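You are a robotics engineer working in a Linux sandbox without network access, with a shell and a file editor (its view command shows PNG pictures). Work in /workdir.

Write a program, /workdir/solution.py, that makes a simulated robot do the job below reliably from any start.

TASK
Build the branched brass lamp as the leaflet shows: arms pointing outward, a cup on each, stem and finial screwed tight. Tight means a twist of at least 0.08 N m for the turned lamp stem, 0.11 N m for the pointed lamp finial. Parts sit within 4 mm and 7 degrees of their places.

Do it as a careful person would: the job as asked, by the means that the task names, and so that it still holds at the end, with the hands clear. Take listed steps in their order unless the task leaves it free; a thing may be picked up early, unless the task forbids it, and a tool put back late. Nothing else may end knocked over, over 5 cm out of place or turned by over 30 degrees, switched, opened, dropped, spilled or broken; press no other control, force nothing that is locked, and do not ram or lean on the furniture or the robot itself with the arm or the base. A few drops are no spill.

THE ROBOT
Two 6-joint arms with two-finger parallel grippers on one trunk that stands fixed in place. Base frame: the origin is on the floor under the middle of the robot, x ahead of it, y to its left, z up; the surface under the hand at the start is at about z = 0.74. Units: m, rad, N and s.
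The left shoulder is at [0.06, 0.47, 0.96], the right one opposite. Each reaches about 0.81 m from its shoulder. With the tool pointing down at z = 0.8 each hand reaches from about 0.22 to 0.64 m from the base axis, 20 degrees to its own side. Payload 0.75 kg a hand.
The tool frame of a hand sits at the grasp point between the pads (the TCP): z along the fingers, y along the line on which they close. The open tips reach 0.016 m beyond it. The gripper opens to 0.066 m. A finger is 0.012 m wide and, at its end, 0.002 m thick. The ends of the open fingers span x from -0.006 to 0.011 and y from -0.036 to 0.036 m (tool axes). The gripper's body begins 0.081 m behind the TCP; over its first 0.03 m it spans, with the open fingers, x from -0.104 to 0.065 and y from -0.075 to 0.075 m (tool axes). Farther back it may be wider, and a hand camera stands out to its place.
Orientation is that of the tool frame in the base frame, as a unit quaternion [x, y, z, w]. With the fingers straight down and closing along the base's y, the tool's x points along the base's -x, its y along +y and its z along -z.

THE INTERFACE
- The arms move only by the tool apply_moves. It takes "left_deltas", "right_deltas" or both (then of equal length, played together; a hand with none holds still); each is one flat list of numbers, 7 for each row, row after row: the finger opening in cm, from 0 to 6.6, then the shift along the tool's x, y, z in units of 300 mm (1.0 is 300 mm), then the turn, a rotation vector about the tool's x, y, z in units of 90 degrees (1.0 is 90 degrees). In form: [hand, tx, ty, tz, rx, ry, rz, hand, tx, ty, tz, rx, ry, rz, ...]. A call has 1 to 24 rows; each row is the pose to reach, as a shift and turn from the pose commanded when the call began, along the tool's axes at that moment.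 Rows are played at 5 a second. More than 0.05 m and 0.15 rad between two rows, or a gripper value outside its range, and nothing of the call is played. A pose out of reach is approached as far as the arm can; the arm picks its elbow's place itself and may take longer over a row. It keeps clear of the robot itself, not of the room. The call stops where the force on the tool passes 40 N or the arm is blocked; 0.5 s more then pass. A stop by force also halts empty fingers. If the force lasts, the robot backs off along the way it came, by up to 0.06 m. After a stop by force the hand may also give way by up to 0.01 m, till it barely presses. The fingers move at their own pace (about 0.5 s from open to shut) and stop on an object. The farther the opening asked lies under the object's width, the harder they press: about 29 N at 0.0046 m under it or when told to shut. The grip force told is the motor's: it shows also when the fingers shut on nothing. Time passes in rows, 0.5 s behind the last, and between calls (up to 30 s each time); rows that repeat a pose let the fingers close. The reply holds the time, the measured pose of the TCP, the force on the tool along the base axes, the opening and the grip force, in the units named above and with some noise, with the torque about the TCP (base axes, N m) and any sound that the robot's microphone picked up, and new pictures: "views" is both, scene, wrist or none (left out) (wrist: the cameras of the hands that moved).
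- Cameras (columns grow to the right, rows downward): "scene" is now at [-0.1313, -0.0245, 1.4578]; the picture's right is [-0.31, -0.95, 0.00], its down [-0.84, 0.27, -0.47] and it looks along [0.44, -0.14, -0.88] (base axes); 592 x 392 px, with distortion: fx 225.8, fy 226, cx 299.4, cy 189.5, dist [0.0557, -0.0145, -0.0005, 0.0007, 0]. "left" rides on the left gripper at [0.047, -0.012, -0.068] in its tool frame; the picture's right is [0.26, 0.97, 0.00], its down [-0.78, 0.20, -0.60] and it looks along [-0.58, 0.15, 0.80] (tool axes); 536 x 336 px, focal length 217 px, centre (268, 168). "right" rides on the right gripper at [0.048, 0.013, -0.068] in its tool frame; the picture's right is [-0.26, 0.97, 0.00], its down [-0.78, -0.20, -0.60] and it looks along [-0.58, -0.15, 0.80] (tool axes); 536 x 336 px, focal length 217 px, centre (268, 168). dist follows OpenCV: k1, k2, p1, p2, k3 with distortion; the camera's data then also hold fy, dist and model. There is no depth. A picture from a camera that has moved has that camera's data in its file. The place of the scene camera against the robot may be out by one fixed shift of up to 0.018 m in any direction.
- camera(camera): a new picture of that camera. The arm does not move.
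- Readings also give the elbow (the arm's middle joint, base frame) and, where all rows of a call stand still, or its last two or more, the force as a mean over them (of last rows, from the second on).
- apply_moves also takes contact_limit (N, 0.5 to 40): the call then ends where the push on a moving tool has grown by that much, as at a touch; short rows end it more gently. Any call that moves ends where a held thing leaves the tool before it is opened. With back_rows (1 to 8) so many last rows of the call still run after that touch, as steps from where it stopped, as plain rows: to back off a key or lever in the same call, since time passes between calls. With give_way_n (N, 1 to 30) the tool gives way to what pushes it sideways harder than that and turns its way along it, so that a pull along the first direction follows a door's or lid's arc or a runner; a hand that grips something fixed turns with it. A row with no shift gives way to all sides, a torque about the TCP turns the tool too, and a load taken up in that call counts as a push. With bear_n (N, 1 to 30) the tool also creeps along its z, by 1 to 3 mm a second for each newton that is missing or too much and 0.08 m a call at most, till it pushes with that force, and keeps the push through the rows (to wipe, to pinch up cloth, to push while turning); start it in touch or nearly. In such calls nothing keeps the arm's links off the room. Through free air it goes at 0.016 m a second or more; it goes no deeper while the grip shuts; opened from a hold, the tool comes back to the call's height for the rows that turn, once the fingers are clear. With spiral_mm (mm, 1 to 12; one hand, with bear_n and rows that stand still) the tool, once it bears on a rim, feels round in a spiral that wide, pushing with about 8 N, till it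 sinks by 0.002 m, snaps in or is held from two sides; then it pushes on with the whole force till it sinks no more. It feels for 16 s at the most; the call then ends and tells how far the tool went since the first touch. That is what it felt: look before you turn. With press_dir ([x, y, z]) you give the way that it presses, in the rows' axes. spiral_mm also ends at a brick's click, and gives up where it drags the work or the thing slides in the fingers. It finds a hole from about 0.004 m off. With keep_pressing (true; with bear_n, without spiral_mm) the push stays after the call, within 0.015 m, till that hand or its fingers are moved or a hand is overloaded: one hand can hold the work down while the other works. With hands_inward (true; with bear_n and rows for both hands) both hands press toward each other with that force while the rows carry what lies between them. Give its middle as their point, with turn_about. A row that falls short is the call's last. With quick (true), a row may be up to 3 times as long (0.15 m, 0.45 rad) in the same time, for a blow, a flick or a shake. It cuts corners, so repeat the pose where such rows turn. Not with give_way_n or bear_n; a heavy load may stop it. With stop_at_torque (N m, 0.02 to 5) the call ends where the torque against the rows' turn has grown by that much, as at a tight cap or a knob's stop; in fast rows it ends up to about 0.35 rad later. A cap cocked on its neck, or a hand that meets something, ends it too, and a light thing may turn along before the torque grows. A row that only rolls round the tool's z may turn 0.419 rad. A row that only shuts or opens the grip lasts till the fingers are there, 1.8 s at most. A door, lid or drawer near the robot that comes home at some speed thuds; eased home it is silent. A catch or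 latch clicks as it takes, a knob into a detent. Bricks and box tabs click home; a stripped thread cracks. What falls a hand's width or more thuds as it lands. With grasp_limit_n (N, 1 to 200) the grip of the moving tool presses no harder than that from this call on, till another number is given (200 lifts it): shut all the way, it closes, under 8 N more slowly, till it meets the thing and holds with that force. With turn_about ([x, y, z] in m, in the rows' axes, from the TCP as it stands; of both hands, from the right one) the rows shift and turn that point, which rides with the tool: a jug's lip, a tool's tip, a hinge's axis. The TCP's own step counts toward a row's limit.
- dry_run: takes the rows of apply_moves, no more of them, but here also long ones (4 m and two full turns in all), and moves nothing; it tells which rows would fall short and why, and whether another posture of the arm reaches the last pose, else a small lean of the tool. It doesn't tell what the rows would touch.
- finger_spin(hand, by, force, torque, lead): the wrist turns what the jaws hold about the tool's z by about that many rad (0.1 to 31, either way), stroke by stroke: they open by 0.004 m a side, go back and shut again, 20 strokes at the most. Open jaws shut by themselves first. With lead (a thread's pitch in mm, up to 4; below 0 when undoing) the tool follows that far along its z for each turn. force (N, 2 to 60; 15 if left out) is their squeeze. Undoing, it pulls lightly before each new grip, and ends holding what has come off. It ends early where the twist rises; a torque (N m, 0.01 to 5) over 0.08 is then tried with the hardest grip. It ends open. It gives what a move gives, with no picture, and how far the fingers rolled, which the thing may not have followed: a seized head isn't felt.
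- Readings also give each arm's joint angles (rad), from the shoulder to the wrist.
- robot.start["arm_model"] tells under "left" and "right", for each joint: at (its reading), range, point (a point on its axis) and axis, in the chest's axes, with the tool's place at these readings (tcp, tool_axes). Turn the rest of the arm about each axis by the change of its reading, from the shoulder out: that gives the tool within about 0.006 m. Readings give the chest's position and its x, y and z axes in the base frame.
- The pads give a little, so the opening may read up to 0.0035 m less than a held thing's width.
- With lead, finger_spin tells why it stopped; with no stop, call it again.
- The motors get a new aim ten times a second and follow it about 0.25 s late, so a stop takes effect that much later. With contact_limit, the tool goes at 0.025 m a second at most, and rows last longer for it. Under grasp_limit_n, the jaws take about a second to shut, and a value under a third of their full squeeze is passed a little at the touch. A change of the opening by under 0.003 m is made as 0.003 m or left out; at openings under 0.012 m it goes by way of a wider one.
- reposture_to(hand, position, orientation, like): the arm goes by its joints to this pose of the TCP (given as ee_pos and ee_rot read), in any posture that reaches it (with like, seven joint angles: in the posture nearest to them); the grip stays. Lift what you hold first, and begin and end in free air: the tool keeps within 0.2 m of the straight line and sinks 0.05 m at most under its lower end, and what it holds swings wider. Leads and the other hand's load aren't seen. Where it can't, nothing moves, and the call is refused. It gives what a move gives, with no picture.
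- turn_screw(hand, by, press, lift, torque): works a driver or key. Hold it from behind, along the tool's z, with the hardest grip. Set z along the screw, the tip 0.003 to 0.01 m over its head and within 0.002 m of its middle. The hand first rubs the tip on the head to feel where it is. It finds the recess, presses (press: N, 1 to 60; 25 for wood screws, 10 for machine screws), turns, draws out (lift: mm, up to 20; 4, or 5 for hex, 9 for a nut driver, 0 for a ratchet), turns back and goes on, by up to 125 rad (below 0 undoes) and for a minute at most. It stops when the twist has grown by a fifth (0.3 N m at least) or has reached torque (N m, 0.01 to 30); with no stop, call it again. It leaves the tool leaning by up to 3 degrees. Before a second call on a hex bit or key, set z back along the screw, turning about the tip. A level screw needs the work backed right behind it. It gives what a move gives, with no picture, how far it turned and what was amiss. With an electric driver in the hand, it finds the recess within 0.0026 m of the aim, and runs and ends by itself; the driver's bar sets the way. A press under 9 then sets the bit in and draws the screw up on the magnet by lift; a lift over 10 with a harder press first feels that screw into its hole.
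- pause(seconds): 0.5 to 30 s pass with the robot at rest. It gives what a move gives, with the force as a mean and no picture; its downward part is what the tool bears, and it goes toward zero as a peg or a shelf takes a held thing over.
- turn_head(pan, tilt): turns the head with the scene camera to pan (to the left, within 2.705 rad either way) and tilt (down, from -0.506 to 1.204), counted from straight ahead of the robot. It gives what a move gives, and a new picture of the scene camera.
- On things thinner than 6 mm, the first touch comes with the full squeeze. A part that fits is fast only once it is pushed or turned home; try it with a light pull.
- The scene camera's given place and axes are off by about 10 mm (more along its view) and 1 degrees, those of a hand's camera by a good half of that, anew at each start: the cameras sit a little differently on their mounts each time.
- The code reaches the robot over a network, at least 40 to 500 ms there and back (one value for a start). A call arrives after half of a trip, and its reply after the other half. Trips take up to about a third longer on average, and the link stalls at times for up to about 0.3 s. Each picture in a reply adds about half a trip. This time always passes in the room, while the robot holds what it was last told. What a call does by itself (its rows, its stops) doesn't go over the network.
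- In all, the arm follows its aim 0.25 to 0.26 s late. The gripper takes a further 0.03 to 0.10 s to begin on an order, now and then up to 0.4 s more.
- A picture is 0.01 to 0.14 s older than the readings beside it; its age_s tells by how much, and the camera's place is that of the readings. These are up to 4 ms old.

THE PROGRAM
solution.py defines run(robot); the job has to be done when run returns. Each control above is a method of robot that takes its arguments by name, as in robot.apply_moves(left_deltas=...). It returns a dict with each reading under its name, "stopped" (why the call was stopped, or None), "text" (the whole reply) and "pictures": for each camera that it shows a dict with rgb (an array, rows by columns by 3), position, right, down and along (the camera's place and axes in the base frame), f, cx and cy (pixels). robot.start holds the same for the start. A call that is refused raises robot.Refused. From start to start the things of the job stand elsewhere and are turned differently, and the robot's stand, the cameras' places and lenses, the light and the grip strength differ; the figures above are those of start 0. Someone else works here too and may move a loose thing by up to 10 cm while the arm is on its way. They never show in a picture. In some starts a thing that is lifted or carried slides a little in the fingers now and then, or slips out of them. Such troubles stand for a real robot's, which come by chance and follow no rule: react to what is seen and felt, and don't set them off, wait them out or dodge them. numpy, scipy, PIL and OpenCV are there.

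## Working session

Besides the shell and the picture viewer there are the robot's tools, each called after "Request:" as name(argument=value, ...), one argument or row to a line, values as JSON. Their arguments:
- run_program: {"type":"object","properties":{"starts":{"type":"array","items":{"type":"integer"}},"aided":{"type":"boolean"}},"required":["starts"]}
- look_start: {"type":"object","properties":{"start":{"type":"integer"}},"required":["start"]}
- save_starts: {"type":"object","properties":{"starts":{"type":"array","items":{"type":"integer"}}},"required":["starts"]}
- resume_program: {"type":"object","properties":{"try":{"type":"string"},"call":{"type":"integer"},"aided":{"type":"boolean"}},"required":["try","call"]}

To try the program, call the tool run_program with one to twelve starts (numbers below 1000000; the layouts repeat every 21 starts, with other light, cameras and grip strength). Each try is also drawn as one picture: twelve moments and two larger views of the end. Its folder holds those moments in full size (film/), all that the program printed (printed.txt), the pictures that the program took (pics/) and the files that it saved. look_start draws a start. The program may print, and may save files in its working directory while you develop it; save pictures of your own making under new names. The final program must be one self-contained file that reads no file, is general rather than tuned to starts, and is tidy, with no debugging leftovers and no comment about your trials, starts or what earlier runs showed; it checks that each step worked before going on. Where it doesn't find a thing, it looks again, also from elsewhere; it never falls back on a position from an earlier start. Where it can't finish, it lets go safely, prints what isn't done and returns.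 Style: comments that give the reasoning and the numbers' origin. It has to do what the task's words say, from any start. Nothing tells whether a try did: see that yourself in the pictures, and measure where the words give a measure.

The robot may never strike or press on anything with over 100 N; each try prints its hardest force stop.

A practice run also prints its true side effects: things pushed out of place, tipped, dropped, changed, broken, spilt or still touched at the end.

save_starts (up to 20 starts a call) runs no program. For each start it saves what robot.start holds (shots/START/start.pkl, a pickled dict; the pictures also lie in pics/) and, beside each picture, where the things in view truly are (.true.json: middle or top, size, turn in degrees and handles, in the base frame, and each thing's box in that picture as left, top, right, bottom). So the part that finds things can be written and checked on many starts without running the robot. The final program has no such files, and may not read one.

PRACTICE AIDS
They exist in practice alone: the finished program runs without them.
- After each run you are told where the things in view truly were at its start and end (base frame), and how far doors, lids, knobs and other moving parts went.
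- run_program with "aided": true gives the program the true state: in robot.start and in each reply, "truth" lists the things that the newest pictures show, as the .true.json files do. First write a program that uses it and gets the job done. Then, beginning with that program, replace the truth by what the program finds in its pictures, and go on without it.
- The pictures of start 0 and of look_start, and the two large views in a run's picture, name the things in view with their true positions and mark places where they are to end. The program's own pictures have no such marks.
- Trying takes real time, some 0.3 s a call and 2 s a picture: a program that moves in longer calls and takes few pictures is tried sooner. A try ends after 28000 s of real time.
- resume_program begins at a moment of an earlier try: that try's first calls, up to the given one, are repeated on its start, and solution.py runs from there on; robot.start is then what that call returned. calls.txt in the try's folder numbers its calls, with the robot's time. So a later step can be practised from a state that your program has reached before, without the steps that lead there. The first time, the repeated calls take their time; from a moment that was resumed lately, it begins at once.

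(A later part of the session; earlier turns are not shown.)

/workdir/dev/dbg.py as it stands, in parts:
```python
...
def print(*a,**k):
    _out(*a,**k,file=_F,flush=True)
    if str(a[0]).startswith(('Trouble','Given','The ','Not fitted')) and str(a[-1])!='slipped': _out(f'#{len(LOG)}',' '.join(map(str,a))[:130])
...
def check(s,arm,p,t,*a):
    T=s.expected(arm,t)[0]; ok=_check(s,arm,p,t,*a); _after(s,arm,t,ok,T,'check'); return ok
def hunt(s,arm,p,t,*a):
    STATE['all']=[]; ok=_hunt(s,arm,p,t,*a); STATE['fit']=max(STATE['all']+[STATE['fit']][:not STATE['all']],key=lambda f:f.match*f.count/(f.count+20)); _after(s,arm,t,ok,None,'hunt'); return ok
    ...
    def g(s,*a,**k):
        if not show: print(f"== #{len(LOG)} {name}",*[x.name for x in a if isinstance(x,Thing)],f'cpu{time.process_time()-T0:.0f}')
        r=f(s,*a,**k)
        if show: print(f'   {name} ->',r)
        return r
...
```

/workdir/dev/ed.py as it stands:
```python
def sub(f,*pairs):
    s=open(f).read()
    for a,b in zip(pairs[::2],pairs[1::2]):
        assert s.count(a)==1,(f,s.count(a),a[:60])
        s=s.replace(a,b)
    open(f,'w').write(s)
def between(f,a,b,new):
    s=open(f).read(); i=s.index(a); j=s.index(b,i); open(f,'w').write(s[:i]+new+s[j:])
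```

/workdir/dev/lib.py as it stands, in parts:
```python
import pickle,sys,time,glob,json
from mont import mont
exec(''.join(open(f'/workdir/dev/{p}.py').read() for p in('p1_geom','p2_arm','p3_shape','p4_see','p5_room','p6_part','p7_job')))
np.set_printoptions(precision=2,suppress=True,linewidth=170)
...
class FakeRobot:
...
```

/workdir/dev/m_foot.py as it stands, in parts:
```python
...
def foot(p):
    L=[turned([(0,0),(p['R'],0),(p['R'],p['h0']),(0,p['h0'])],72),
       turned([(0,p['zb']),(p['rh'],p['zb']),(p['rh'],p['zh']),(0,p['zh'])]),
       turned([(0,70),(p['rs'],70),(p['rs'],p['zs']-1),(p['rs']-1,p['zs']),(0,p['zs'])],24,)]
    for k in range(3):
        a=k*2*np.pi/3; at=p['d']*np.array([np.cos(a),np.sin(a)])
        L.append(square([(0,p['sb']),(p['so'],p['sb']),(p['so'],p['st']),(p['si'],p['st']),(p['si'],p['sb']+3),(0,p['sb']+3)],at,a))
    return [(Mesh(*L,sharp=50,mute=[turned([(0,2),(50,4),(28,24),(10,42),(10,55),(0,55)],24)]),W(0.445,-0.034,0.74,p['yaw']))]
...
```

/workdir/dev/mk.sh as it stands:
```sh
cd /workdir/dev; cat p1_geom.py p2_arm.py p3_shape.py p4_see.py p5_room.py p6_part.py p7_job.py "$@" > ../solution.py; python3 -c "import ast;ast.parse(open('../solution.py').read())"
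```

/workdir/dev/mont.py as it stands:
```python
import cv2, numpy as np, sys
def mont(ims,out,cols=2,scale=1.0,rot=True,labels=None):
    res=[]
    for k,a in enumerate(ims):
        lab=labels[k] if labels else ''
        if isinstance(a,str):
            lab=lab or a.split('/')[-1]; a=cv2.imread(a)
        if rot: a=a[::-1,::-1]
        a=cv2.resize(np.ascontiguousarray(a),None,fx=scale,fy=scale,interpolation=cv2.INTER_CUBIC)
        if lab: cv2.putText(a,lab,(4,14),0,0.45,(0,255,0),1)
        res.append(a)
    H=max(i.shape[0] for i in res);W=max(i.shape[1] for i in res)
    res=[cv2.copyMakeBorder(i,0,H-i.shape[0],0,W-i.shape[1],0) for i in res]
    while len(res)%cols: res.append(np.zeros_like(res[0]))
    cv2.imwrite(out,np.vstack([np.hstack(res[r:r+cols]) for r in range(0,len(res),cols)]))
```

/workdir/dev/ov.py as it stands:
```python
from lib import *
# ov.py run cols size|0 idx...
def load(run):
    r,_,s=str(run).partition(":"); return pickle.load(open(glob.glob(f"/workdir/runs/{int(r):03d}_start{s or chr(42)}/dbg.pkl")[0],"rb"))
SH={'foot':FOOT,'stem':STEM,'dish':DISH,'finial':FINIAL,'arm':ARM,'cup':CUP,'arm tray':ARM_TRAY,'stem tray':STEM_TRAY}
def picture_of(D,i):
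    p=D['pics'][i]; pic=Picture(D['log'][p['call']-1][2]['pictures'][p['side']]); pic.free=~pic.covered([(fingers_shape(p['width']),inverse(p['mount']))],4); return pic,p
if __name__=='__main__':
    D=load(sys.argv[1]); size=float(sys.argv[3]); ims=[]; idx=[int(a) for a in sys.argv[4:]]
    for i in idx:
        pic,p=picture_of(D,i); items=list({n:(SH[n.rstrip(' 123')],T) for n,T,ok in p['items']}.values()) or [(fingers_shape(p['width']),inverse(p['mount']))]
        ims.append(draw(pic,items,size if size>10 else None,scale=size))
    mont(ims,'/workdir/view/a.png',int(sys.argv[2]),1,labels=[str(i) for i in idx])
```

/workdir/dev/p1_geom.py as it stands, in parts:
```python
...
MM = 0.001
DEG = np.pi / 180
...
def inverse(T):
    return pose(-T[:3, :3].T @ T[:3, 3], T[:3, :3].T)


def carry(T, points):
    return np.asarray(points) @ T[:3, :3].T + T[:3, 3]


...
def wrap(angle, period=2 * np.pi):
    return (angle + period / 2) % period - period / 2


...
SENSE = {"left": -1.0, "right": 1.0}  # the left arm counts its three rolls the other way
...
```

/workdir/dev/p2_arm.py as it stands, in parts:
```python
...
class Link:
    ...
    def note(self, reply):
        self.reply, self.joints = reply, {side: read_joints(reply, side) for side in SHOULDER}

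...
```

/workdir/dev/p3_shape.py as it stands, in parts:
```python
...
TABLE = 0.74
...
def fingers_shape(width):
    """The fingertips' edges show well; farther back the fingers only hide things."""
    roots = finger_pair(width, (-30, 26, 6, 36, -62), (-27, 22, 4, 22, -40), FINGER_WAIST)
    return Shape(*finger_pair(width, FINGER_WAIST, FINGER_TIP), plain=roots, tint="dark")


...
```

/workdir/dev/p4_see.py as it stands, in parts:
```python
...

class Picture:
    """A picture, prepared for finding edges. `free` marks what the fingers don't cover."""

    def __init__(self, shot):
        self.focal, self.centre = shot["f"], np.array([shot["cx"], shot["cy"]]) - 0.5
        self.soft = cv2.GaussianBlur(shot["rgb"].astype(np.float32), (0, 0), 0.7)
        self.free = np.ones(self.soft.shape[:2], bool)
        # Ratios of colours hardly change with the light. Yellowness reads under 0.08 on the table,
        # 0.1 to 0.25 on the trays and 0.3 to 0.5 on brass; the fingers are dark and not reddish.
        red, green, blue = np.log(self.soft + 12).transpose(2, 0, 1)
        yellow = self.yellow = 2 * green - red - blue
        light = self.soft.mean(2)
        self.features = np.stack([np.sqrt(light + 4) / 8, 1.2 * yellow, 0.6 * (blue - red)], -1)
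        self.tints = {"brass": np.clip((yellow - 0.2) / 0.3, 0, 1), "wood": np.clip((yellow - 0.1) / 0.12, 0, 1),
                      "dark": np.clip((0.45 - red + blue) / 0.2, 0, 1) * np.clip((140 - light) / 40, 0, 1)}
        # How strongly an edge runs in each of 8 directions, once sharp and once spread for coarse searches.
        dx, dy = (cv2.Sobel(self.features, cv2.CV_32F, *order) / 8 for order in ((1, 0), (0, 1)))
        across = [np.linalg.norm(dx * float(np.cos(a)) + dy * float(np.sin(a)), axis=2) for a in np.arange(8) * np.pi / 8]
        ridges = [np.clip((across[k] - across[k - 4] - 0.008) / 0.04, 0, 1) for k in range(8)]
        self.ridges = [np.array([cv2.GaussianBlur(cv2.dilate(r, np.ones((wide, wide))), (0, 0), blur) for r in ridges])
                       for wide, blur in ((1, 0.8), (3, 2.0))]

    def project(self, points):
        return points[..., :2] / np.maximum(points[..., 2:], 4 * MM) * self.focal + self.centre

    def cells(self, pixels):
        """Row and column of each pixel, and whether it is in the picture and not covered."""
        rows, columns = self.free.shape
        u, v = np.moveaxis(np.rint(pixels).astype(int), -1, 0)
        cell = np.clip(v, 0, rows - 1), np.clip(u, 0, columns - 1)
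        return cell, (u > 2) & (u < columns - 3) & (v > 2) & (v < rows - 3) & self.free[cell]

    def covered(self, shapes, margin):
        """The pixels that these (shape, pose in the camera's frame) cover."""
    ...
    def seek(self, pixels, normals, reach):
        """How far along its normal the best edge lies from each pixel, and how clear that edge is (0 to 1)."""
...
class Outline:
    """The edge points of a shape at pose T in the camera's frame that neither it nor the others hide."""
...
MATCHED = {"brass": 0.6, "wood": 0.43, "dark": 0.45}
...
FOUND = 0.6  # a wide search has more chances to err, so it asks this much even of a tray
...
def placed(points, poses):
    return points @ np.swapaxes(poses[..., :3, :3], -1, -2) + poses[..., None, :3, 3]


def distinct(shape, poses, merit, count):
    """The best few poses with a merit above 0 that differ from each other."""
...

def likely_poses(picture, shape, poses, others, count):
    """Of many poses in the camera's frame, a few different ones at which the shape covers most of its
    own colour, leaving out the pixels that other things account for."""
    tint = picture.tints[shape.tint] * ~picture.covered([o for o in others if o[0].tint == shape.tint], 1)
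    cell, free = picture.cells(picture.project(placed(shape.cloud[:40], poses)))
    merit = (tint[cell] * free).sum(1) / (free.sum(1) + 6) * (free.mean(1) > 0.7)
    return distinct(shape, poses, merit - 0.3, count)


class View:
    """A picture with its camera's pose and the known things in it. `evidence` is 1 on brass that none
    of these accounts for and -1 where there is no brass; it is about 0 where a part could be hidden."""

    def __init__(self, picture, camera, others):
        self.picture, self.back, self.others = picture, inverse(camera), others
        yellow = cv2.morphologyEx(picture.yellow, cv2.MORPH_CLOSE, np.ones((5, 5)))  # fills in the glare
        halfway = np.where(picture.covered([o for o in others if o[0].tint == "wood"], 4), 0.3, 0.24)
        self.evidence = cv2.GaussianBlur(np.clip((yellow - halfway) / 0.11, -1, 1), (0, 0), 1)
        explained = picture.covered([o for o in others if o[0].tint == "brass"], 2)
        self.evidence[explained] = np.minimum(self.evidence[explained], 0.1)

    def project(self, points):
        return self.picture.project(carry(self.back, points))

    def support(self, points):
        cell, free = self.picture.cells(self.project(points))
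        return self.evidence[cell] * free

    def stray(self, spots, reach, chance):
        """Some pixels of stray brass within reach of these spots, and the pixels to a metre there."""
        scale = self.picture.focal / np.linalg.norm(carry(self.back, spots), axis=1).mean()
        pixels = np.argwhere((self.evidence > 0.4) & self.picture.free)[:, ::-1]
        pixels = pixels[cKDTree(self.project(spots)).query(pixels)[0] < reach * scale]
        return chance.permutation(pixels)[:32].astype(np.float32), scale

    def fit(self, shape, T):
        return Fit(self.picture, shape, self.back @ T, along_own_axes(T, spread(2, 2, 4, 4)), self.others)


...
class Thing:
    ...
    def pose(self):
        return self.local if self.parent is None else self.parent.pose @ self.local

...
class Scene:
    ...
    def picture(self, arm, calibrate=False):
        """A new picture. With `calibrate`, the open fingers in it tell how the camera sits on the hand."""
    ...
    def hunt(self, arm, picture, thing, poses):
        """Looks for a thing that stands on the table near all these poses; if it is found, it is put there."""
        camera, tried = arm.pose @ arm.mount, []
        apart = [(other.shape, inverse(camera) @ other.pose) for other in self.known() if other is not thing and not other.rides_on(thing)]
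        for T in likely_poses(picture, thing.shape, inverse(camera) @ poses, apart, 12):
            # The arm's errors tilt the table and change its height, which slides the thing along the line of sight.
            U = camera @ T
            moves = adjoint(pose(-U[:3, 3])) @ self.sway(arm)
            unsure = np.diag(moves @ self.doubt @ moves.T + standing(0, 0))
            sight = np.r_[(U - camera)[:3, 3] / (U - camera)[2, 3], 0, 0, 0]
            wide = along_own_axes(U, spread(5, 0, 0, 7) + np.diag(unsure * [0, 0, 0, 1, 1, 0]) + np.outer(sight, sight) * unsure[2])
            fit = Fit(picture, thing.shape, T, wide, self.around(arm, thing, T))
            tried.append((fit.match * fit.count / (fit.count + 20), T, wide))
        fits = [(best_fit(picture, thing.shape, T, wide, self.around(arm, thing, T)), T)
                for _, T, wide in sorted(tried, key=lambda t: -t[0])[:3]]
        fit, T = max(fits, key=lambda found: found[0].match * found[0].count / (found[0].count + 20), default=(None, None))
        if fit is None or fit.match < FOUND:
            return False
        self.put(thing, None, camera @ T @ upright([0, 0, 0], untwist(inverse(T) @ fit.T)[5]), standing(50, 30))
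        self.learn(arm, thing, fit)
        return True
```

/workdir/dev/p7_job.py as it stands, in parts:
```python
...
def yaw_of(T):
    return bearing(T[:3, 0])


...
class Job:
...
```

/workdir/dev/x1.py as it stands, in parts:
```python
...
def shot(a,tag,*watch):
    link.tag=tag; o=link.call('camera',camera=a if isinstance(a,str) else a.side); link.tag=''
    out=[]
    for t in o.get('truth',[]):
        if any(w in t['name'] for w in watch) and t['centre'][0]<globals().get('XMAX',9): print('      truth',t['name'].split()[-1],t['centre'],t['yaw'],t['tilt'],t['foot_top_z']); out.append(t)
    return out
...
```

```bash
cd /workdir/dev; head -50 ../runs/040_start26/dbg.txt | cut -c1-150; python3 ov.py 40:26 3 1 10 11 12 13 14 15
```

```text
== #0 survey stem tray cpu0
#3 pic0 r t5 at[ 317.9 -381.4 1019.8] w66.0 F[4.5, 1.6, 1.4] mount[-0.1 -2.6 15.8] 0.97
== #3 find foot cpu0
#5 pic1 r t9 at[ 382.5 -136.5  966.1] w66.0 F[-3.8, -4.2, -0.6] 
     hunt foot ok m0.84 n237 d err[ 4.5 -3.5  0.5] tilt 0 yaw1
#7 pic2 r t13 at[ 374.5 -217.8  959.1] w66.0 F[5.8, 5.1, 0.9] 
     check foot ok m0.84 n295 d[ 1.4  2.2  0.6 -0.   0.3  0.4] err[ 2.5 -9.3  0.5] tilt 0 yaw-1
#9 pic3 r t16 at[ 397.5 -267.4  920.3] w66.0 F[1.0, 0.5, 2.4] 
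     check foot ok m0.87 n338 d[ 3.8 -2.4  0.7 -0.5 -0.9  0.2] err[ 5.4 -8.9  0.5] tilt 0 yaw-1
== #9 find stem tray cpu2
#11 pic4 r t20 at[ 343.2 -461.9 1025.3] w66.0 F[1.2, -0.2, -3.6] 
     hunt stem tray ok m0.79 n382 d err[ 2.9 -5.4 -2. ] tilt 0
#13 pic5 r t24 at[ 415.1 -498.7  926.2] w66.0 F[-4.6, 1.6, 0.4] 
     check stem tray ok m0.70 n354 d[ 1.1  2.  -0.5  0.1 -0.1  0.2] err[ 3.8 -4.1 -2. ] tilt 0
     check stem ok m0.81 n83 d[-0.6 -0.9  1.6  0.6 -0.1 -0. ] err[ 5.4 -5.2  0.2] tilt 0
     check dish ok m0.78 n205 d[ 1.6  1.   2.8 -0.7  0.  -0.2] err[ 1.7 -5.8  0.6] tilt 0
     check finial ok m0.94 n35 d[-0.4 -0.  -0.5  0.9  0.9  0. ] err[ 2.9 -6.5 -0. ] tilt 0
== #13 survey arm tray cpu4
#16 pic6 l t29 at[ 320.3  379.7 1019.4] w66.0 F[-1.3, 0.3, -1.8] mount[ 2.1  4.8 -5.1] 0.97
== #16 find foot cpu4
#18 pic7 l t34 at[ 291.9 -127.7  867.3] w66.0 F[-2.0, 9.2, 0.0] 
     check foot ok m0.71 n241 d[ 4.3 -3.4  3.  -4.6  0.7 -2.6] err[ 4.  -2.5  0.4] tilt 0 yaw0
#20 pic8 l t38 at[ 328.1 -145.4  879.2] w66.0 F[-2.9, 10.9, 0.1] 
     check foot ok m0.69 n285 d[ 0.6  1.7  1.2  0.3  0.3 -0. ] err[ 3.8 -1.8  0.4] tilt 0 yaw0
#22 pic9 l t45 at[ 414.  -116.6  860.6] w66.0 F[1.9, -2.3, 2.8] 
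     check foot ok m0.74 n306 d[-3.5  0.5  4.   0.8  1.1  0.1] err[ 3.  -0.   0.4] tilt 0 yaw0
== #22 find arm tray cpu7
#24 pic10 l t49 at[ 352.1   44.9 1009.6] w66.0 F[0.3, -0.8, -4.1] 
     hunt arm tray NO m0.45 n503 d
#26 pic11 l t54 at[ 388.   115.4 1037.7] w66.0 F[7.0, -7.2, 1.6] 
     hunt arm tray NO m0.40 n503 d
#28 pic12 l t59 at[ 239.6   31.9 1062.2] w66.0 F[-0.5, 4.8, -2.5] 
     hunt arm tray NO m0.51 n453 d
#30 pic13 l t64 at[ 349.6   31.6 1010.4] w66.0 F[-4.8, 7.7, -2.2] 
     hunt arm tray NO m0.60 n589 d
#32 pic14 l t71 at[ 484.   123.8 1006. ] w66.0 F[-0.8, 0.7, 0.2] 
     hunt arm tray NO m0.36 n571 d
#34 pic15 l t76 at[ 362.7  151.  1115.4] w66.0 F[6.4, -5.9, 2.4] 
     hunt arm tray NO m0.38 n444 d
== #34 recover cpu18
Trouble: the arm tray can't be found
== #34 survey arm tray cpu18
#36 pic16 l t82 at[ 319.9  382.4 1021.6] w66.0 F[5.1, -1.7, 1.7] mount[ 0.1 -0.2 -0.1] 0.97
== #36 find foot cpu18
#38 pic17 l t87 at[ 288.6 -123.3  868. ] w66.0 F[-1.5, 8.5, 1.5] 
     check foot ok m0.69 n240 d[ 0.  -1.4  0.  -0.4  0.2 -0.1] err[3.1 0.4 0.4] tilt 0 yaw0
#40 pic18 l t90 at[ 328.8 -142.   879.7] w66.0 F[-2.7, 11.2, 0.6] 
     check foot ok m0.71 n284 d[-0.7  0.9  0.4  0.1  0.3 -0. ] err[3.3 0.3 0.4] tilt 0 yaw0
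#42 pic19 l t98 at[ 412.3 -116.   857.2] w66.0 F[-1.9, 2.7, 1.8] 
     check foot ok m0.70 n312 d[-1.4  1.   1.5  0.5  0.2  0. ] err[3.4 0.2 0.4] tilt 0 yaw0
```

View /workdir/view/a.png

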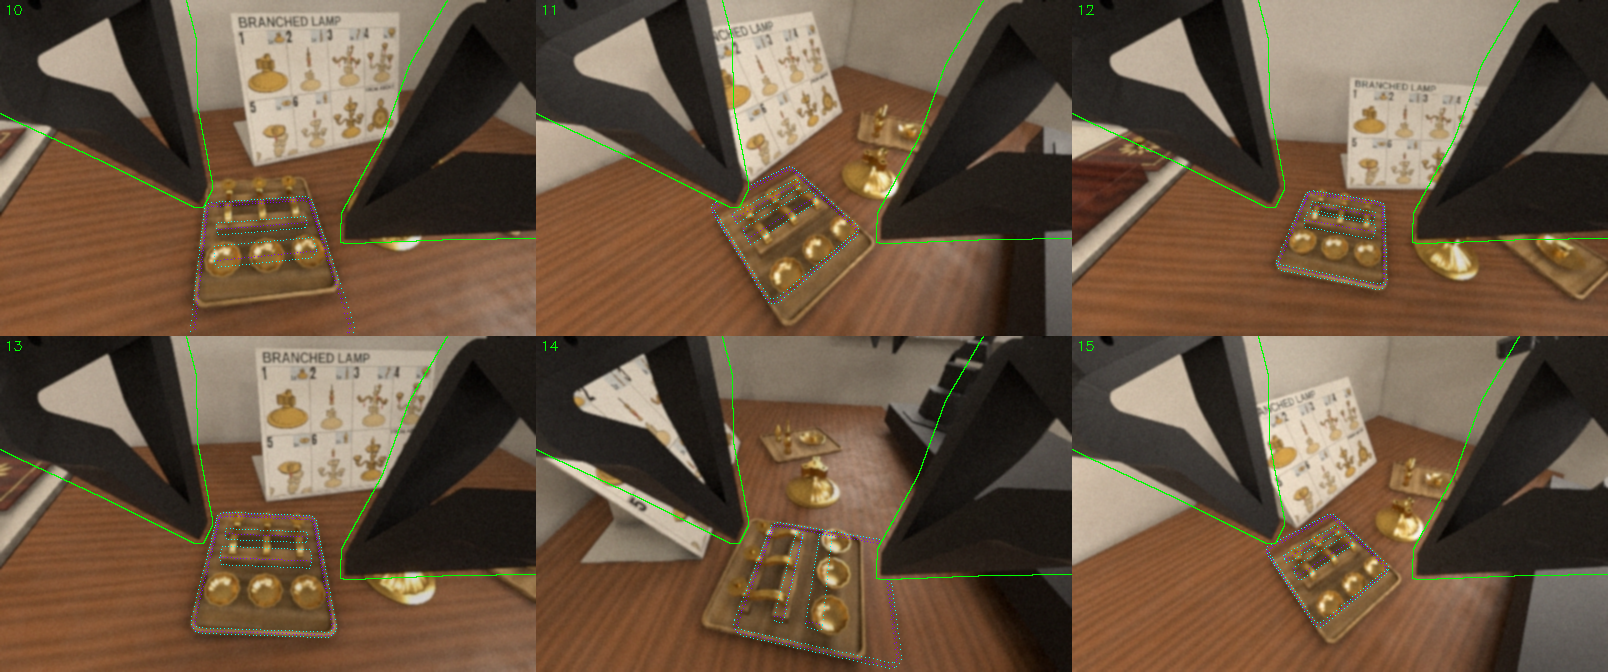

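```bash
cd /workdir/dev; cat > t13.py <<'E'
from ov import *
import re,os
from scipy.special import erf
from scipy.optimize import curve_fit
def blur_of(shot,p):
    pic=Picture(shot); g=shot['rgb'].astype(np.float32).mean(2)
    line=Outline(pic,fingers_shape(p['width']),inverse(p['mount']),[]); gaps,clear=pic.seek(line.pixels,line.normals,2)
    s=np.arange(-5,5.1,.5); P=(line.pixels+gaps[:,None]*line.normals)[:,None]+s[:,None]*line.normals[:,None]
    v=cv2.remap(g,P.astype(np.float32),None,cv2.INTER_LINEAR); c=v[:,-4:].mean(1)-v[:,:4].mean(1); ok=c>25
    prof=np.median((v[ok]-v[ok,:4].mean(1,keepdims=True))/c[ok,None],0)
    sig=curve_fit(lambda x,m,s:.5+.5*erf((x-m)/s/2**.5),s,prof,[0,1])[0][1]
    hp=cv2.filter2D(g,-1,np.array([[1,-2,1],[-2,4,-2],[1,-2,1]],np.float32)/6)
    return sig,np.median(abs(hp))*1.48,np.median(g[250:]),ok.sum()
os.makedirs('/workdir/cache',exist_ok=True)
for f in sorted(glob.glob('/workdir/runs/0[34]*/dbg.pkl'))[3:]:
    name=f.split('/')[3]; cf=f'/workdir/cache/{name}.pkl'
    if not os.path.exists(cf):
        D=pickle.load(open(f,'rb')); pics=D['pics'][:20]
        pickle.dump(dict(start=D['start'],pics=pics,log=D['log'][:pics[-1]['call']]),open(cf,'wb')); del D
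    D=pickle.load(open(cf,'rb')); L=open(f.replace('.pkl','.txt')).read(); out=name
    for side in ('right','left'):
        p=next((p for p in D['pics'] if p['side']==side),None)
        if not p: continue
        r=blur_of(D['log'][p['call']-1][2]['pictures'][side],p); tray='stem tray' if side=='right' else 'arm tray'
        out+=f" | {side[0]} blur{r[0]:.2f} grain{r[1]:.1f} light{r[2]:.0f} tray "+' '.join(re.findall(f'(?:hunt|check) {tray} (?:ok|NO) m([\\d.]+)',L)[:3])
    print(out,flush=True)
E
python3 t13.py
```

```text
031_start4 | r blur0.30 grain0.6 light119 tray 0.66 0.87 0.72 | l blur0.66 grain0.8 light131 tray 0.63 0.64 0.68
033_start3 | r blur0.30 grain0.5 light105 tray 0.86 0.87 0.72 | l blur0.53 grain0.8 light132 tray 0.63 0.68 0.64
033_start4 | r blur0.30 grain0.6 light119 tray 0.67 0.86 0.74 | l blur0.69 grain0.8 light131 tray 0.63 0.65 0.70
035_start3 | r blur0.07 grain0.5 light104 tray 0.76 0.81 0.72 | l blur0.53 grain0.8 light132 tray 0.64 0.65 0.63
035_start4 | r blur0.30 grain0.6 light119 tray 0.78 0.87 0.72 | l blur0.68 grain0.8 light131 tray 0.48 0.44 0.67
035_start6 | r blur0.44 grain0.7 light139 tray 0.78 0.86 0.67 | l blur0.38 grain0.5 light131 tray 0.71 0.67 0.61
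035_start7 | r blur0.65 grain0.4 light114 tray 0.77 0.76 0.68 | l blur0.75 grain0.3 light100 tray 0.57 0.42 0.71
036_start10 | r blur0.06 grain0.8 light98 tray 0.80 0.83 0.72 | l blur0.33 grain0.7 light101 tray 0.69 0.74 0.69
036_start11 | r blur0.31 grain0.5 light129 tray 0.83 0.85 0.69 | l blur0.33 grain1.0 light88 tray 0.69 0.75 0.68
036_start8 | r blur0.73 grain0.4 light144 tray 0.65 0.72 0.65 | l blur0.54 grain0.4 light98 tray 0.68 0.58 0.70
036_start9 | r blur0.59 grain0.3 light98 tray 0.73 0.80 0.69 | l blur0.59 grain0.7 light103 tray 0.64 0.62 0.63
037_start12 | r blur0.49 grain0.6 light124 tray 0.79 0.83 0.68 | l blur0.52 grain0.5 light65 tray 0.69 0.73 0.60
037_start13 | r blur0.93 grain0.7 light90 tray 0.67 0.75 0.61 | l blur0.37 grain0.9 light86 tray 0.70 0.74 0.82
037_start14 | r blur0.47 grain0.6 light115 tray 0.74 0.78 0.67 | l blur0.46 grain0.5 light71 tray 0.66 0.75 0.62
037_start15 | r blur0.53 grain0.7 light107 tray 0.79 0.82 0.70 | l blur0.62 grain0.4 light140 tray 0.68 0.73 0.50
038_start16 | r blur0.44 grain1.1 light137 tray 0.83 0.82 0.68 | l blur0.43 grain0.7 light69 tray 0.48 0.45 0.74
038_start17 | r blur0.47 grain0.7 light85 tray 0.75 0.84 0.69 | l blur0.42 grain0.7 light144 tray 0.75 0.76 0.62
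038_start18 | r blur0.34 grain0.4 light86 tray 0.71 0.81 0.72 | l blur0.52 grain0.7 light91 tray 0.74 0.76 0.63
038_start19 | r blur0.74 grain1.2 light147 tray 0.71 0.77 0.70 | l blur0.47 grain0.6 light126 tray 0.69 0.64 0.65
039_start0 | r blur0.32 grain0.5 light137 tray 0.80 0.87 0.71 | l blur0.23 grain0.9 light89 tray 0.74 0.78 0.69
039_start1 | r blur0.22 grain0.5 light125 tray 0.80 0.85 0.68 | l blur0.67 grain0.7 light99 tray 0.66 0.67 0.78
039_start2 | r blur0.45 grain0.5 light92 tray 0.79 0.67 0.73 | l blur0.07 grain0.8 light127 tray 0.71 0.77 0.70
039_start5 | r blur0.32 grain0.5 light124 tray 0.88 0.77 0.67 | l blur0.51 grain0.7 light74 tray 0.69 0.74 0.74
040_start21 | r blur0.07 grain0.8 light131 tray 0.81 0.84 0.73 | l blur0.47 grain0.4 light100 tray 0.64 0.74 0.62
040_start22 | r blur0.39 grain0.7 light100 tray 0.83 0.85 0.68 | l blur0.28 grain0.5 light76 tray 0.71 0.73 0.68
040_start26 | r blur0.57 grain1.1 light136 tray 0.79 0.70 | l blur1.04 grain1.1 light96 tray 0.45 0.40 0.51
040_start29 | r blur0.32 grain1.2 light122 tray 0.79 0.81 0.72 | l blur0.42 grain0.8 light107 tray 0.55 0.73 0.72/workdir/dev/t13.py:11: OptimizeWarning: Covariance of the parameters could not be estimated
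  sig=curve_fit(lambda x,m,s:.5+.5*erf((x-m)/s/2**.5),s,prof,[0,1])[0][1]
```

```bash
cd /workdir/dev; cat > t14.py <<'E'
from ov import *
def blur2(rgb):
    grey=rgb.mean(2).astype(np.float32); g=[]
    for s in (0.7,2):
        b=cv2.GaussianBlur(grey,(0,0),s); g.append(cv2.dilate(np.hypot(cv2.Sobel(b,cv2.CV_32F,1,0),cv2.Sobel(b,cv2.CV_32F,0,1)),np.ones((3,3))))
    dark=cv2.erode(grey,np.ones((9,9)))<np.percentile(grey,20)
    m=(g[1]>np.percentile(g[1][dark],90))&dark
    r=np.median(g[0][m]/g[1][m]); return r
for name in '036_start10 035_start3 039_start1 038_start19 037_start13 040_start26 035_start7'.split():
    D=pickle.load(open(f'/workdir/cache/{name}.pkl','rb'))
    for side in ('right','left'):
        print(name,side,np.array([blur2(D['log'][p['call']-1][2]['pictures'][side]['rgb']) for p in D['pics'] if p['side']==side][:10]))
E
python3 t14.py; grep -n "class FakeRobot" -A12 lib.py; sed -n 1,94p p3_shape.py
```

```text
036_start10 right [2.42 2.35 2.32 2.29 2.4  2.41 2.35 2.28 2.26]
036_start10 left [2.06 2.21 2.2  2.2  2.23 2.23 2.18 2.06 2.2  2.22]
035_start3 right [2.34 2.31 2.33 2.31 2.32 2.34 2.27 2.28 2.28 2.28]
035_start3 left [1.89 2.   1.96 2.01 1.97 1.99 2.02 1.86 1.95]
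039_start1 right [2.26 2.18 2.28 2.22 2.26 2.22 2.29 2.27 2.16]
039_start1 left [1.84 1.88 1.9  1.87 1.87 1.87 1.9  1.8  1.77 1.86]
038_start19 right [1.8  1.77 1.78 1.77 1.75 1.8  1.8  1.82 1.73 1.83]
038_start19 left [1.78 2.12 2.12 2.1  2.11 2.08 2.11 2.06 2.04]
037_start13 right [1.73 1.59 1.66 1.67 1.68 1.65 1.68 1.7  1.63]
037_start13 left [2.08 2.24 2.23 2.29 2.23 2.26 2.25 2.24 1.97 2.17]
040_start26 right [1.92 1.96 1.98 1.93 1.94 1.96]
040_start26 left [1.65 1.68 1.69 1.68 1.65 1.71 1.66 1.62 1.67 1.71]
035_start7 right [1.9  1.89 1.94 1.88 1.92 1.91 1.96 1.96 1.96]
035_start7 left [1.78 1.75 1.77 1.81 1.67 1.84 1.77 1.77 1.85 1.7 ]
21:class FakeRobot:
22-    def __init__(s,start): s.start=start


# ----------------------------------------------------------------------------
# Shapes: stacks of rings. All sizes are in mm, measured in close pictures of the things.
# ----------------------------------------------------------------------------

def turned(profile, corners=40, at=(0, 0), phase=0.0):
    """Rings round an upright axis, one for each (radius, height) of the profile."""
    r, z = np.array(profile, float).T[:, :, None]
    a = phase + np.arange(corners) * 2 * np.pi / corners
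    return np.stack([at[0] + r * np.cos(a), at[1] + r * np.sin(a), z + 0 * a], -1)


def squared(profile, at=(0, 0), phase=0.0):
    return turned(np.array(profile) * [2**0.5, 1], 4, at, phase + np.pi / 4)


def block(*levels):
    """One rectangular ring for each (x from, x to, y from, y to, height)."""
    return np.array([[(x0, y0, z), (x1, y0, z), (x1, y1, z), (x0, y1, z)] for x0, x1, y0, y1, z in levels], float)


class Shape:
    """A solid of stacked rings, each stack closed at both ends. `plain` stacks hide things but draw no edges.
    `period` is the turn about z after which it looks the same (0: round); `tint` is its colour."""

    def __init__(self, *stacks, plain=(), period=2 * np.pi, tint="brass"):
        self.period, self.tint = period, tint
        self.round = period < 90 * DEG  # as good as round, for the job
        self.stacks = [rings * MM for rings in (*stacks, *plain)]
        faces, edges, sides = [], [], []
        for number, rings in enumerate(self.stacks):
            rings = np.array([rings[0] * 0 + rings[0].mean(0), *rings, rings[-1] * 0 + rings[-1].mean(0)])
            following = np.roll(rings, -1, 1)
            quads = np.stack([rings[:-1], following[:-1], following[1:], rings[1:]], 2)
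            index = sum(map(len, faces)) + np.arange(quads[..., 0, 0].size).reshape(quads.shape[:2])
            faces.append(quads.reshape(-1, 4, 3))
            if number < len(stacks):
                edges += [quads[:, :, 1:3].reshape(-1, 2, 3), quads[1:, :, :2].reshape(-1, 2, 3)]
                sides += [np.c_[index.ravel(), np.roll(index, -1, 1).ravel()], np.c_[index[:-1].ravel(), index[1:].ravel()]]
        self.faces, self.edges, self.sides = map(np.concatenate, (faces, edges, sides))
        area = np.cross(self.faces[:, 2] - self.faces[:, 0], self.faces[:, 3] - self.faces[:, 1]) / 2
        self.normals = unit(area)
        self.creased = self.normals[self.sides].prod(1).sum(1) < np.cos(50 * DEG)

        # Points spread evenly over the surface stand for the solid where clearances are judged.
        size = np.linalg.norm(area, axis=1)
        chance = np.random.default_rng(0)
        count = int(np.clip(size.sum() / (4 * MM) ** 2, 300, 3000))
        a, b, c, d = self.faces[chance.choice(len(size), count, p=size / size.sum())].transpose(1, 0, 2)
        u, v = chance.random((2, count, 1))
        self.cloud = (a + (b - a) * u) * (1 - v) + (d + (c - d) * u) * v
        self.marks = self.cloud[:1]  # a few of them, each as far as can be from those before
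        while len(self.marks) < 48:
            self.marks = np.r_[self.marks, [self.cloud[cKDTree(self.marks).query(self.cloud)[0].argmax()]]]
        self.low, self.high = self.faces.min((0, 1)), self.faces.max((0, 1))
        self.middle = (self.low + self.high) / 2
        self.radius = np.linalg.norm(self.faces - self.middle, axis=2).max()

    def facing(self, eye):
        return ((eye - self.faces[:, 0]) * self.normals).sum(1) > 0

    def contour(self, eye, spacing):
        """Points `spacing` rad apart on the silhouette and on the creases that face the eye:
        their places, the edges' directions, the ways out of the solid, and which are silhouette."""
        front = self.facing(eye)[self.sides]
        rim = front[:, 0] != front[:, 1]
        drawn = np.flatnonzero(rim | (self.creased & front.all(1)))
        a, b = self.edges[drawn].transpose(1, 0, 2)
        length = np.linalg.norm(unit(a - eye) - unit(b - eye), axis=1)
        end = np.cumsum(length)
        at = np.arange(spacing / 2, length.sum(), spacing)
        k = np.searchsorted(end, at)
        points = b[k] + (a - b)[k] * ((end[k] - at) / length[k])[:, None]
        return points, (b - a)[k], self.normals[self.sides[drawn[k]]].sum(1), rim[drawn[k]]

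    def hides(self, eye, points):
        """Which points lie over 1.2 mm behind one of the faces."""
        rays, far = unit(points - eye), np.linalg.norm(points - eye, axis=1) - 1.2 * MM
        hidden = np.linalg.norm(np.cross(rays, self.middle - eye), axis=1) < self.radius
        if hidden.any():
            quads = self.faces[self.facing(eye)] - eye
            a, b, c = np.concatenate([quads[:, :3], quads[:, [0, 2, 3]]]).transpose(1, 0, 2)
            walls = np.cross(b, a), np.cross(c, b), np.cross(a, c)
            volume = (walls[0] * c).sum(1)
            u, v, w = (rays[hidden] @ wall.T for wall in walls)
            inside = (u > 0) & (v > 0) & (w > 0) & (volume > 1e-14)
            hidden[hidden] = (inside & ((u + v + w) * far[hidden, None] > volume)).any(1)
        return hidden


TABLE = 0.74
TRAY_FLOOR = 5 * MM
SOCKET_RADIUS = 22 * MM
```

```bash
cd /workdir/dev; cat > t15.py <<'E'
# replays the surveys of cached runs; tries a fresh hunt in every picture that showed a tray or the foot.  args: extra-blur part-of(0/1)
from ov import *
import copy,re
KEY={'foot':'foot','arm tray':'arm tray','stem tray':'stem tray'}
blur=float(sys.argv[1]); files=sorted(glob.glob('/workdir/cache/*.pkl'))[1:][int(sys.argv[2])::2]; rng=np.random.default_rng(0)
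def spoil(shot):
    if not blur: return shot
    x=cv2.GaussianBlur(shot['rgb'].astype(np.float32),(0,0),blur)*.8+rng.normal(size=shot['rgb'].shape)*1.2
    return dict(shot,rgb=np.clip(x,0,255).astype(np.uint8))
res=[]
for f in files:
    D=pickle.load(open(f,'rb')); j=Job(FakeRobot(D['start'])); S=j.scene; cal=set(); out=f.split('/')[-1][:-4]; truth={}
    for _,_,o in [(0,0,D['start'])]+D['log']:
        for x in o.get('truth') or []: truth.setdefault(x['name'],x)
    try:
      for i,p in enumerate(D['pics'][:16]):
        o=D['log'][p['call']-1][2]; j.link.note(o); arm=j.left if p['side']=='left' else j.right; arm.snap=lambda:spoil(o['pictures'][p['side']])
        if p['width']<.06 or (len(cal)==2 and j.arm_tray.known and not any('arm tray'==n for n,_,_ in p['items']) and '26' not in f): break
        pic=S.picture(arm,calibrate=p['side'] not in cal); cal.add(p['side'])
        for n in dict.fromkeys(n for n,_,_ in p['items']):
            t=next(t for t in S.things if t.name==n)
            if n not in KEY: continue
            near=np.array([.48,-.1,TABLE]) if t is j.foot and not t.known else t.place if t is j.foot else j.foot.place+[.02,-SENSE[arm.side]*.22,0]
            keep=(S.doubt.copy(),[(a.offset,a.flex,a.mount) for a in S.arms],[(x.parent,x.local) for x in S.things]); was=t.known
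            ok=j.hunt(arm,pic,t,near); x=next(v for k,v in truth.items() if KEY[n] in k)
            good=ok and np.linalg.norm((carry(t.pose,t.shape.middle)-x['centre'])[:2])<.03 and (t is j.foot or abs(wrap(yaw_of(t.pose)-(x['yaw']+90)*DEG))<6*DEG)
            res.append((n,ok,good)); out+=' '+n[0]+('+' if good else 'WRONG' if ok else '-')
            if was:
                S.doubt=keep[0]
                for a,k in zip(S.arms,keep[1]): a.offset,a.flex,a.mount=k
                for x,k in zip(S.things,keep[2]): x.parent,x.local=k
                m=S.check(arm,pic,t); out+=f'{m*100:.0f}'
    except Trouble as e: out+=f' {e}'
    except Exception as e: out+=f' EXC {e!r}'
    if len(sys.argv)>3: print(out,flush=True)
print({n:(sum(g for m,o,g in res if m==n),sum(o and not g for m,o,g in res if m==n),sum(m==n for m,o,g in res)) for n in KEY})
E
time (python3 t15.py 0 0 v > /tmp/o1.txt & python3 t15.py 0 1 v > /tmp/o2.txt; wait); cat /tmp/o1.txt /tmp/o2.txt
```

```text
033_start3 f+ f+89 f+88 s+ s+85 f+85 f+81 f+87 a+ a-64 a-60
035_start3 f+ f+89 f+87 s+ s+79 f+84 f+84 f+83 a+ a-70 a-58
035_start6 f+ f+85 f+85 s+ s+84 f+85 f+91 f+87 a- a+ a-56
036_start10 f+ f+87 f+88 s+ s+80 f+89 f+89 f+92 a+ a+70 a+65
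036_start8 f+ f+80 f+80 s+ s+70 f+88 f+84 f+83 a- a- a-
037_start12 f+ f+87 f+86 s+ s+81 f+83 f+83 f+83 a+ a+64
037_start14 f+ f+83 f+85 s+ s+75 f+88 f+82 f+87 a+ a+62
038_start16 f+ f+87 f+85 s+ s+80 f+86 f+91 f+87 a- a+ a+78 a+68 a+61
038_start18 f+ f+85 f+85 s+ s+79 f+87 f+90 f+84 a+ a-69 a-58
039_start0 f+ f+87 f+88 s+ s+85 f+86 f+85 f+85 a+ a+65
039_start2 f+ f+86 f+83 s+ s+65 f+85 f+87 f+87 a+ a-71 a-64
040_start21 f+ f+85 f+86 s+ s+84 f+91 f+82 f+83 a- a- f+85 f+84 fWRONG0 s-70
040_start26 f+ f+84 f+87 s+ s+70 f+70 f+68 f+74 a- a- a- a- a- a-
{'foot': (np.int64(80), 1, 81), 'arm tray': (np.int64(18), 0, 40), 'stem tray': (np.int64(26), 0, 27)}
033_start4 f+ f+86 f+87 s+ s+84 f+83 f+85 f+86 a+ a-60 a-64
035_start4 f+ f+87 f+88 s+ s+83 f+82 f+85 f+86 a- a- a+ a+60 a-64
035_start7 f+ f+84 f+79 s+ s+75 f+77 f+81 f+78 a- a- a+ a-65 a-56
036_start11 f+ f+89 f+88 s+ s+82 f+89 f+87 f+87 a+ a+69 a+64
036_start9 f+ f+82 f+83 s+ s+78 f+83 f+81 f+82 a+ a+58 a-60
037_start13 f+ f+82 f+77 s+ s+72 f+87 f+89 fWRONG0 fWRONG0 a+ a-69 a-76
037_start15 f+ f+86 f+84 s+ s+79 f+86 f+82 f+84 a+ a+68
038_start17 f+ f+85 f+85 s+ s+83 f+85 f+88 f+85 a+ a+71
038_start19 f+ f+82 f+79 s+ s+77 f+87 f+87 f+86 a+ a-60 a-59
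039_start1 f+ f+88 f+87 s+ s+84 f+79 f+75 f+77 a+ a+61 a-73
039_start5 f+ f+85 f+87 s+ s+77 f+84 f+84 f+83 a+ a-68 a+69
040_start22 f+ f+87 f+86 s+ s+82 f+89 f+86 f+83 a+ a-68 a-62
040_start29 f+ f+89 f+87 s+ s+78 f+86 f+85 f+87 a+ a+73 a-58 a-70
{'foot': (np.int64(77), 2, 79), 'arm tray': (np.int64(22), 0, 42), 'stem tray': (np.int64(26), 0, 26)}
real	9m1.690s
user	17m13.704s
sys	0m2.588s
```

```bash
cd /workdir/dev; cp p4_see.py p4_see.bak7; python3 - <<'E'
from ed import *
sub('p4_see.py',
'''        self.soft = cv2.GaussianBlur(shot["rgb"].astype(np.float32), (0, 0), 0.7)
''','''        self.soft = evened(shot["rgb"].astype(np.float32))
''',
'''"wood": np.clip((yellow - 0.1) / 0.12, 0, 1)''','''"wood": np.clip((yellow - 0.05) / 0.1, 0, 1)''',
'''class Picture:
''','''def evened(rgb):
    """The picture with its grain smoothed away, and sharpened if the lens is soft. That shows at the darkest things' edges:
    smoothed by 0.7 pixels they are 2.3 times as steep as smoothed by 2 with a sharp lens, and 1.65 times with a blur of a pixel."""
    def steepness(image):
        return cv2.dilate(np.hypot(*(cv2.Sobel(image.mean(2), cv2.CV_32F, *order) for order in ((1, 0), (0, 1)))), np.ones((3, 3)))

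    soft = cv2.GaussianBlur(rgb, (0, 0), 0.7)
    fine, coarse = steepness(soft), steepness(cv2.GaussianBlur(rgb, (0, 0), 2))
    coarse *= cv2.erode(soft.mean(2), np.ones((9, 9))) <= np.percentile(soft.mean(2), 20)
    edges = coarse >= np.percentile(coarse, 97)
    lack = np.clip(2.1 - np.median(fine[edges] / (coarse[edges] + 1e-6)), 0, 0.7)
    return np.maximum(soft + float(2.5 * lack) * (soft - cv2.GaussianBlur(soft, (0, 0), 1)), 0)


class Picture:
''')
between('p4_see.py','def likely_poses(','class View:',
'''def standing_out(picture, shape, poses, others):
    """For each pose in the camera's frame, by how much more of the shape's colour lies on it than on the table round it:
    0.5 to 0.9 at the true pose. Pixels that other things account for are left out."""
    def coloured(points):
        cell, free = picture.cells(picture.project(placed(points, poses)))
        return (tint[cell] * free).sum(1) / (free.sum(1) + 3), free.mean(1)

    tint = picture.tints[shape.tint] * ~picture.covered(others, 1)
    wider = shape.cloud * [1.25, 1.25, 0]
    (inside, seen), (outside, _) = map(coloured, (shape.marks, wider[cKDTree(shape.cloud * [1, 1, 0]).query(wider)[0] > 8 * MM][:40]))
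    return (inside - outside) * (seen > 0.55)


''')
sub('p4_see.py',
'''        for T in likely_poses(picture, thing.shape, inverse(camera) @ poses, apart, 12):
''','''        poses = inverse(camera) @ poses
        for T in distinct(thing.shape, poses, standing_out(picture, thing.shape, poses, apart) - 0.15, 6):
''',
'''        if fit is None or fit.match < FOUND:
            return False
''','''        DBG[:] = (fit.match, standing_out(picture, thing.shape, fit.T[None], apart)[0]) if fit else (0, 0)
        if fit is None or fit.match < MATCHED[thing.shape.tint] or (
                fit.match < FOUND and standing_out(picture, thing.shape, fit.T[None], apart)[0] < 0.5):
            return False
''')
sub('lib.py','from mont import mont','from mont import mont\nDBG=[]')
sub('t15.py',"""'WRONG' if ok else '-')""","""'WRONG' if ok else '-')+f'({DBG[0]*100:.0f},{DBG[1]*100:.0f})'""","out+=f'{m*100:.0f}'","pass")
E
export OMP_NUM_THREADS=1 OPENBLAS_NUM_THREADS=1; time (python3 t15.py 0 0 v > /tmp/o1.txt & python3 t15.py 0 1 v > /tmp/o2.txt; wait); cat /tmp/o1.txt /tmp/o2.txt
```

```text
033_start3 f+(86,38) f+(90,52) f+(89,61) s+(86,73) s+(85,69) f+(88,46) f+(83,46) f+(87,51) a+(73,87) a+(70,86) a-(19,0)
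035_start3 f+(88,38) f+(91,51) f+(87,61) s+(87,75) s+(86,66) f+(89,49) f+(86,44) f+(90,58) a+(75,88) a+(73,86) a-(42,0)
035_start6 f+(88,67) f+(86,71) f+(85,49) s+(84,73) s+(85,66) f+(89,43) f+(94,47) f+(89,45) a+(80,88) a+(66,88) a-(37,0)
036_start10 f+(85,42) f+(87,53) f+(89,52) s+(80,76) s+(86,68) f+(90,36) f+(90,42) f+(93,43) a+(72,89) a+(69,90) a-(46,0)
036_start8 f+(84,39) f+(86,54) f+(82,47) s+(76,71) s+(78,65) f+(93,46) f+(86,48) f+(86,55) a+(78,86) a+(68,90) a-(11,0)
037_start12 f+(90,47) f+(89,69) f+(89,53) s+(82,80) s+(85,73) f+(89,51) f+(87,60) f+(87,63) a+(73,88) a+(69,86)
037_start14 f+(88,38) f+(87,41) f+(88,47) s+(83,68) s+(87,62) f+(90,49) f+(83,57) f+(88,60) a+(75,88) a+(70,87)
038_start16 f+(89,61) f+(87,59) f+(87,51) s+(81,83) s+(85,69) f+(91,45) f+(92,40) f+(88,48) a+(79,87) a+(71,84) a+(77,86) a+(70,83) a-(47,0)
038_start18 f+(92,54) f+(85,56) f+(86,50) s+(79,83) s+(83,76) f+(86,50) f+(90,53) f+(83,39) a+(75,87) a+(72,86) a-(19,0)
039_start0 f+(86,48) f+(87,62) f+(89,50) s+(83,84) s+(85,71) f+(87,57) f+(87,61) f+(85,53) a+(74,88) a+(71,86)
039_start2 f+(85,31) f+(88,54) f+(85,49) s+(82,78) s+(71,79) f+(87,56) f+(88,43) f+(87,59) a+(72,88) a+(70,84) a-(41,0)
040_start21 f+(84,48) f+(87,59) f+(87,48) s+(81,80) s+(85,72) f+(91,53) f+(86,48) f+(84,54) a+(70,86) a+(70,84)
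040_start26 f+(85,69) f+(85,57) f+(87,55) s+(84,75) s+(75,81) f+(79,42) f+(77,37) f+(76,36) a+(65,84) a+(75,83) a+(68,80) a+(68,85) a+(66,73) a+(72,80)
{'foot': (78, 0, 78), 'arm tray': (np.int64(32), 0, 40), 'stem tray': (np.int64(26), 0, 26)}
033_start4 f+(87,54) f+(86,58) f+(89,48) s+(81,76) s+(84,68) f+(88,37) f+(88,45) f+(87,49) a+(75,85) a+(70,85) a-(45,0)
035_start4 f+(86,53) f+(86,57) f+(89,47) s+(79,76) s+(86,67) f+(87,36) f+(90,45) f+(88,48) a+(74,86) a+(76,82) a+(75,85) a+(69,82) a-(42,0)
035_start7 f+(89,48) f+(86,60) f+(84,58) s+(84,82) s+(82,76) f+(85,43) f+(81,39) f+(83,42) a+(73,86) a+(71,85) a+(75,86) a+(73,85) a-(39,0)
036_start11 f+(88,54) f+(90,69) f+(88,61) s+(84,78) s+(86,70) f+(89,50) f+(89,53) f+(88,54) a+(76,88) a+(69,89) a-(42,0)
036_start9 f+(89,47) f+(85,52) f+(86,58) s+(77,83) s+(84,74) f+(85,53) f+(85,44) f+(85,55) a+(74,87) a+(67,83) a-(36,0)
037_start13 f+(87,50) f+(87,61) f+(81,46) s+(72,84) s+(80,76) f+(88,46) f+(92,43) fWRONG(88,49) fWRONG(92,47) a+(73,80) a+(69,85) a-(42,0)
037_start15 f+(88,50) f+(89,66) f+(86,51) s+(80,82) s+(82,74) f+(89,57) f+(88,54) f+(88,57) a+(71,90) a+(75,90)
038_start17 f+(88,50) f+(87,56) f+(85,59) s+(75,85) s+(85,75) f+(86,58) f+(89,58) f+(85,63) a+(74,88) a+(69,89)
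038_start19 f+(86,61) f+(87,54) f+(82,62) s+(81,75) s+(83,71) f+(91,38) f+(88,40) f+(89,30) a+(72,88) a+(73,85) a-(8,47)
039_start1 f+(88,57) f+(88,55) f+(88,54) s+(88,82) s+(84,71) f+(86,41) f+(77,43) f+(78,34) a+(68,90) a+(66,86) a-(53,0)
039_start5 f+(88,56) f+(85,58) f+(87,50) s+(90,76) s+(81,79) f+(86,47) f+(85,44) f+(85,25) a+(70,86) a+(70,84) a-(41,0)
040_start22 f+(87,58) f+(88,52) f+(87,53) s+(89,84) s+(84,70) f+(88,43) f+(86,43) f+(85,37) a+(71,88) a+(68,86) a-(34,0)
040_start29 f+(91,54) f+(89,61) f+(88,57) s+(78,81) s+(81,76) f+(89,49) f+(88,53) f+(87,59) a+(80,88) a+(77,85) a+(68,90) a-(11,48)
{'foot': (np.int64(77), 2, 79), 'arm tray': (np.int64(31), 0, 42), 'stem tray': (np.int64(26), 0, 26)}
real	4m11.132s
user	7m54.221s
sys	0m3.537s
```

```bash
cd /workdir/dev; sed -i 's|"brass": np.clip((yellow - 0.2) / 0.3, 0, 1)|"brass": np.clip((yellow - 0.18) / 0.24, 0, 1)|' p4_see.py; export OMP_NUM_THREADS=1 OPENBLAS_NUM_THREADS=1; time (python3 t15.py 0.8 0 v > /tmp/o1.txt & python3 t15.py 0.8 1 v > /tmp/o2.txt; wait); cat /tmp/o1.txt /tmp/o2.txt | sed 's/,[0-9]*)/)/g; s/[()]//g'
```

```text
033_start3 f+80 f+84 f+86 s+81 s+83 f+83 f+79 f+80 a+71 a+66 a-45
035_start3 f+79 f+87 f+86 s+81 s+83 f+81 f+82 f+81 a+74 a+68 a-21
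035_start6 f+86 f+86 f+85 s+80 s+82 f+84 f+89 f+83 a+72 a+65 a-41
036_start10 f+83 f+85 f+86 s+73 s+85 f+86 f+85 f+89 a+72 a+66 a-47
036_start8 f+81 f+84 f+80 s+73 s+68 f+86 f+81 f+82 a+71 a+65 a-18
037_start12 f+84 f+86 f+83 s+75 s+81 f+81 f+82 f+82 a+72 a+60
037_start14 f+81 f+81 f+83 s+76 s+84 f+83 f+83 f+81 a+72 a+66
038_start16 f+86 f+85 f+81 s+75 s+82 f+87 f+89 f+86 a+73 a+70 a+73 a+68 a-43
038_start18 f+87 f+86 f+87 s+75 s+79 f+82 f+84 f+81 a+71 a+69 a-19
039_start0 f+84 f+85 f+84 s+77 s+82 f+89 f+83 f+83 a+71 a+68
039_start2 f+80 f+84 f+83 s+75 s+69 f+85 f+81 f+82 a+71 a+66 a-28
040_start21 f+84 f+84 f+83 s+81 s+84 f+88 f+84 f+80 a+67 a+67
040_start26 f+82 f+85 f+82 s+80 s+67 f+68 f+71 f+74 a+63 a+65 a+56 a+64 a+57 a+61
{'foot': 78, 0, 78, 'arm tray': np.int6432, 0, 40, 'stem tray': np.int6426, 0, 26}
033_start4 f+87 f+85 f+85 s+77 s+79 f+83 f+83 f+83 a+69 a+66 a-21
035_start4 f+85 f+87 f+85 s+80 s+84 f+82 f+84 f+84 a+68 a+68 a+69 a+65 a-20
035_start7 f+86 f+84 f+82 s+76 s+77 f+78 f+80 f+80 a+69 a+68 a+74 a+68 a-43
036_start11 f+84 f+87 f+84 s+76 s+81 f+83 f+85 f+85 a+70 a+67 a-43
036_start9 f+85 f+80 f+81 s+77 s+81 f+81 f+80 f+80 a+76 a+62 a-35
037_start13 f+86 f+84 f+80 s+65 s+75 f+84 f+87 fWRONG83 fWRONG87 a+67 a+65 a-42
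037_start15 f+86 f+86 f+82 s+76 s+77 f+88 f+83 f+83 a+67 a+69
038_start17 f+86 f+84 f+81 s+78 s+81 f+85 f+84 f+83 a+75 a+68
038_start19 f+83 f+81 f+79 s+73 s+75 f+83 f+85 f+80 a+69 a+71 a-32
039_start1 f+85 f+85 f+83 s+83 s+82 f+79 f+75 f+75 a+66 a+61 a-46
039_start5 f+83 f+86 f+89 s+76 s+75 f+84 f+81 f+77 a+67 a+67 a-49
040_start22 f+83 f+86 f+83 s+81 s+83 f+84 f+84 f+80 a+68 a+66 a-41
040_start29 f+82 f+91 f+84 s+72 s+77 f+84 f+86 f+82 a+74 a+72 a+65 a-48
{'foot': np.int6477, 2, 79, 'arm tray': np.int6431, 0, 42, 'stem tray': np.int6426, 0, 26}
real	4m26.008s
user	8m18.823s
sys	0m3.350s
```

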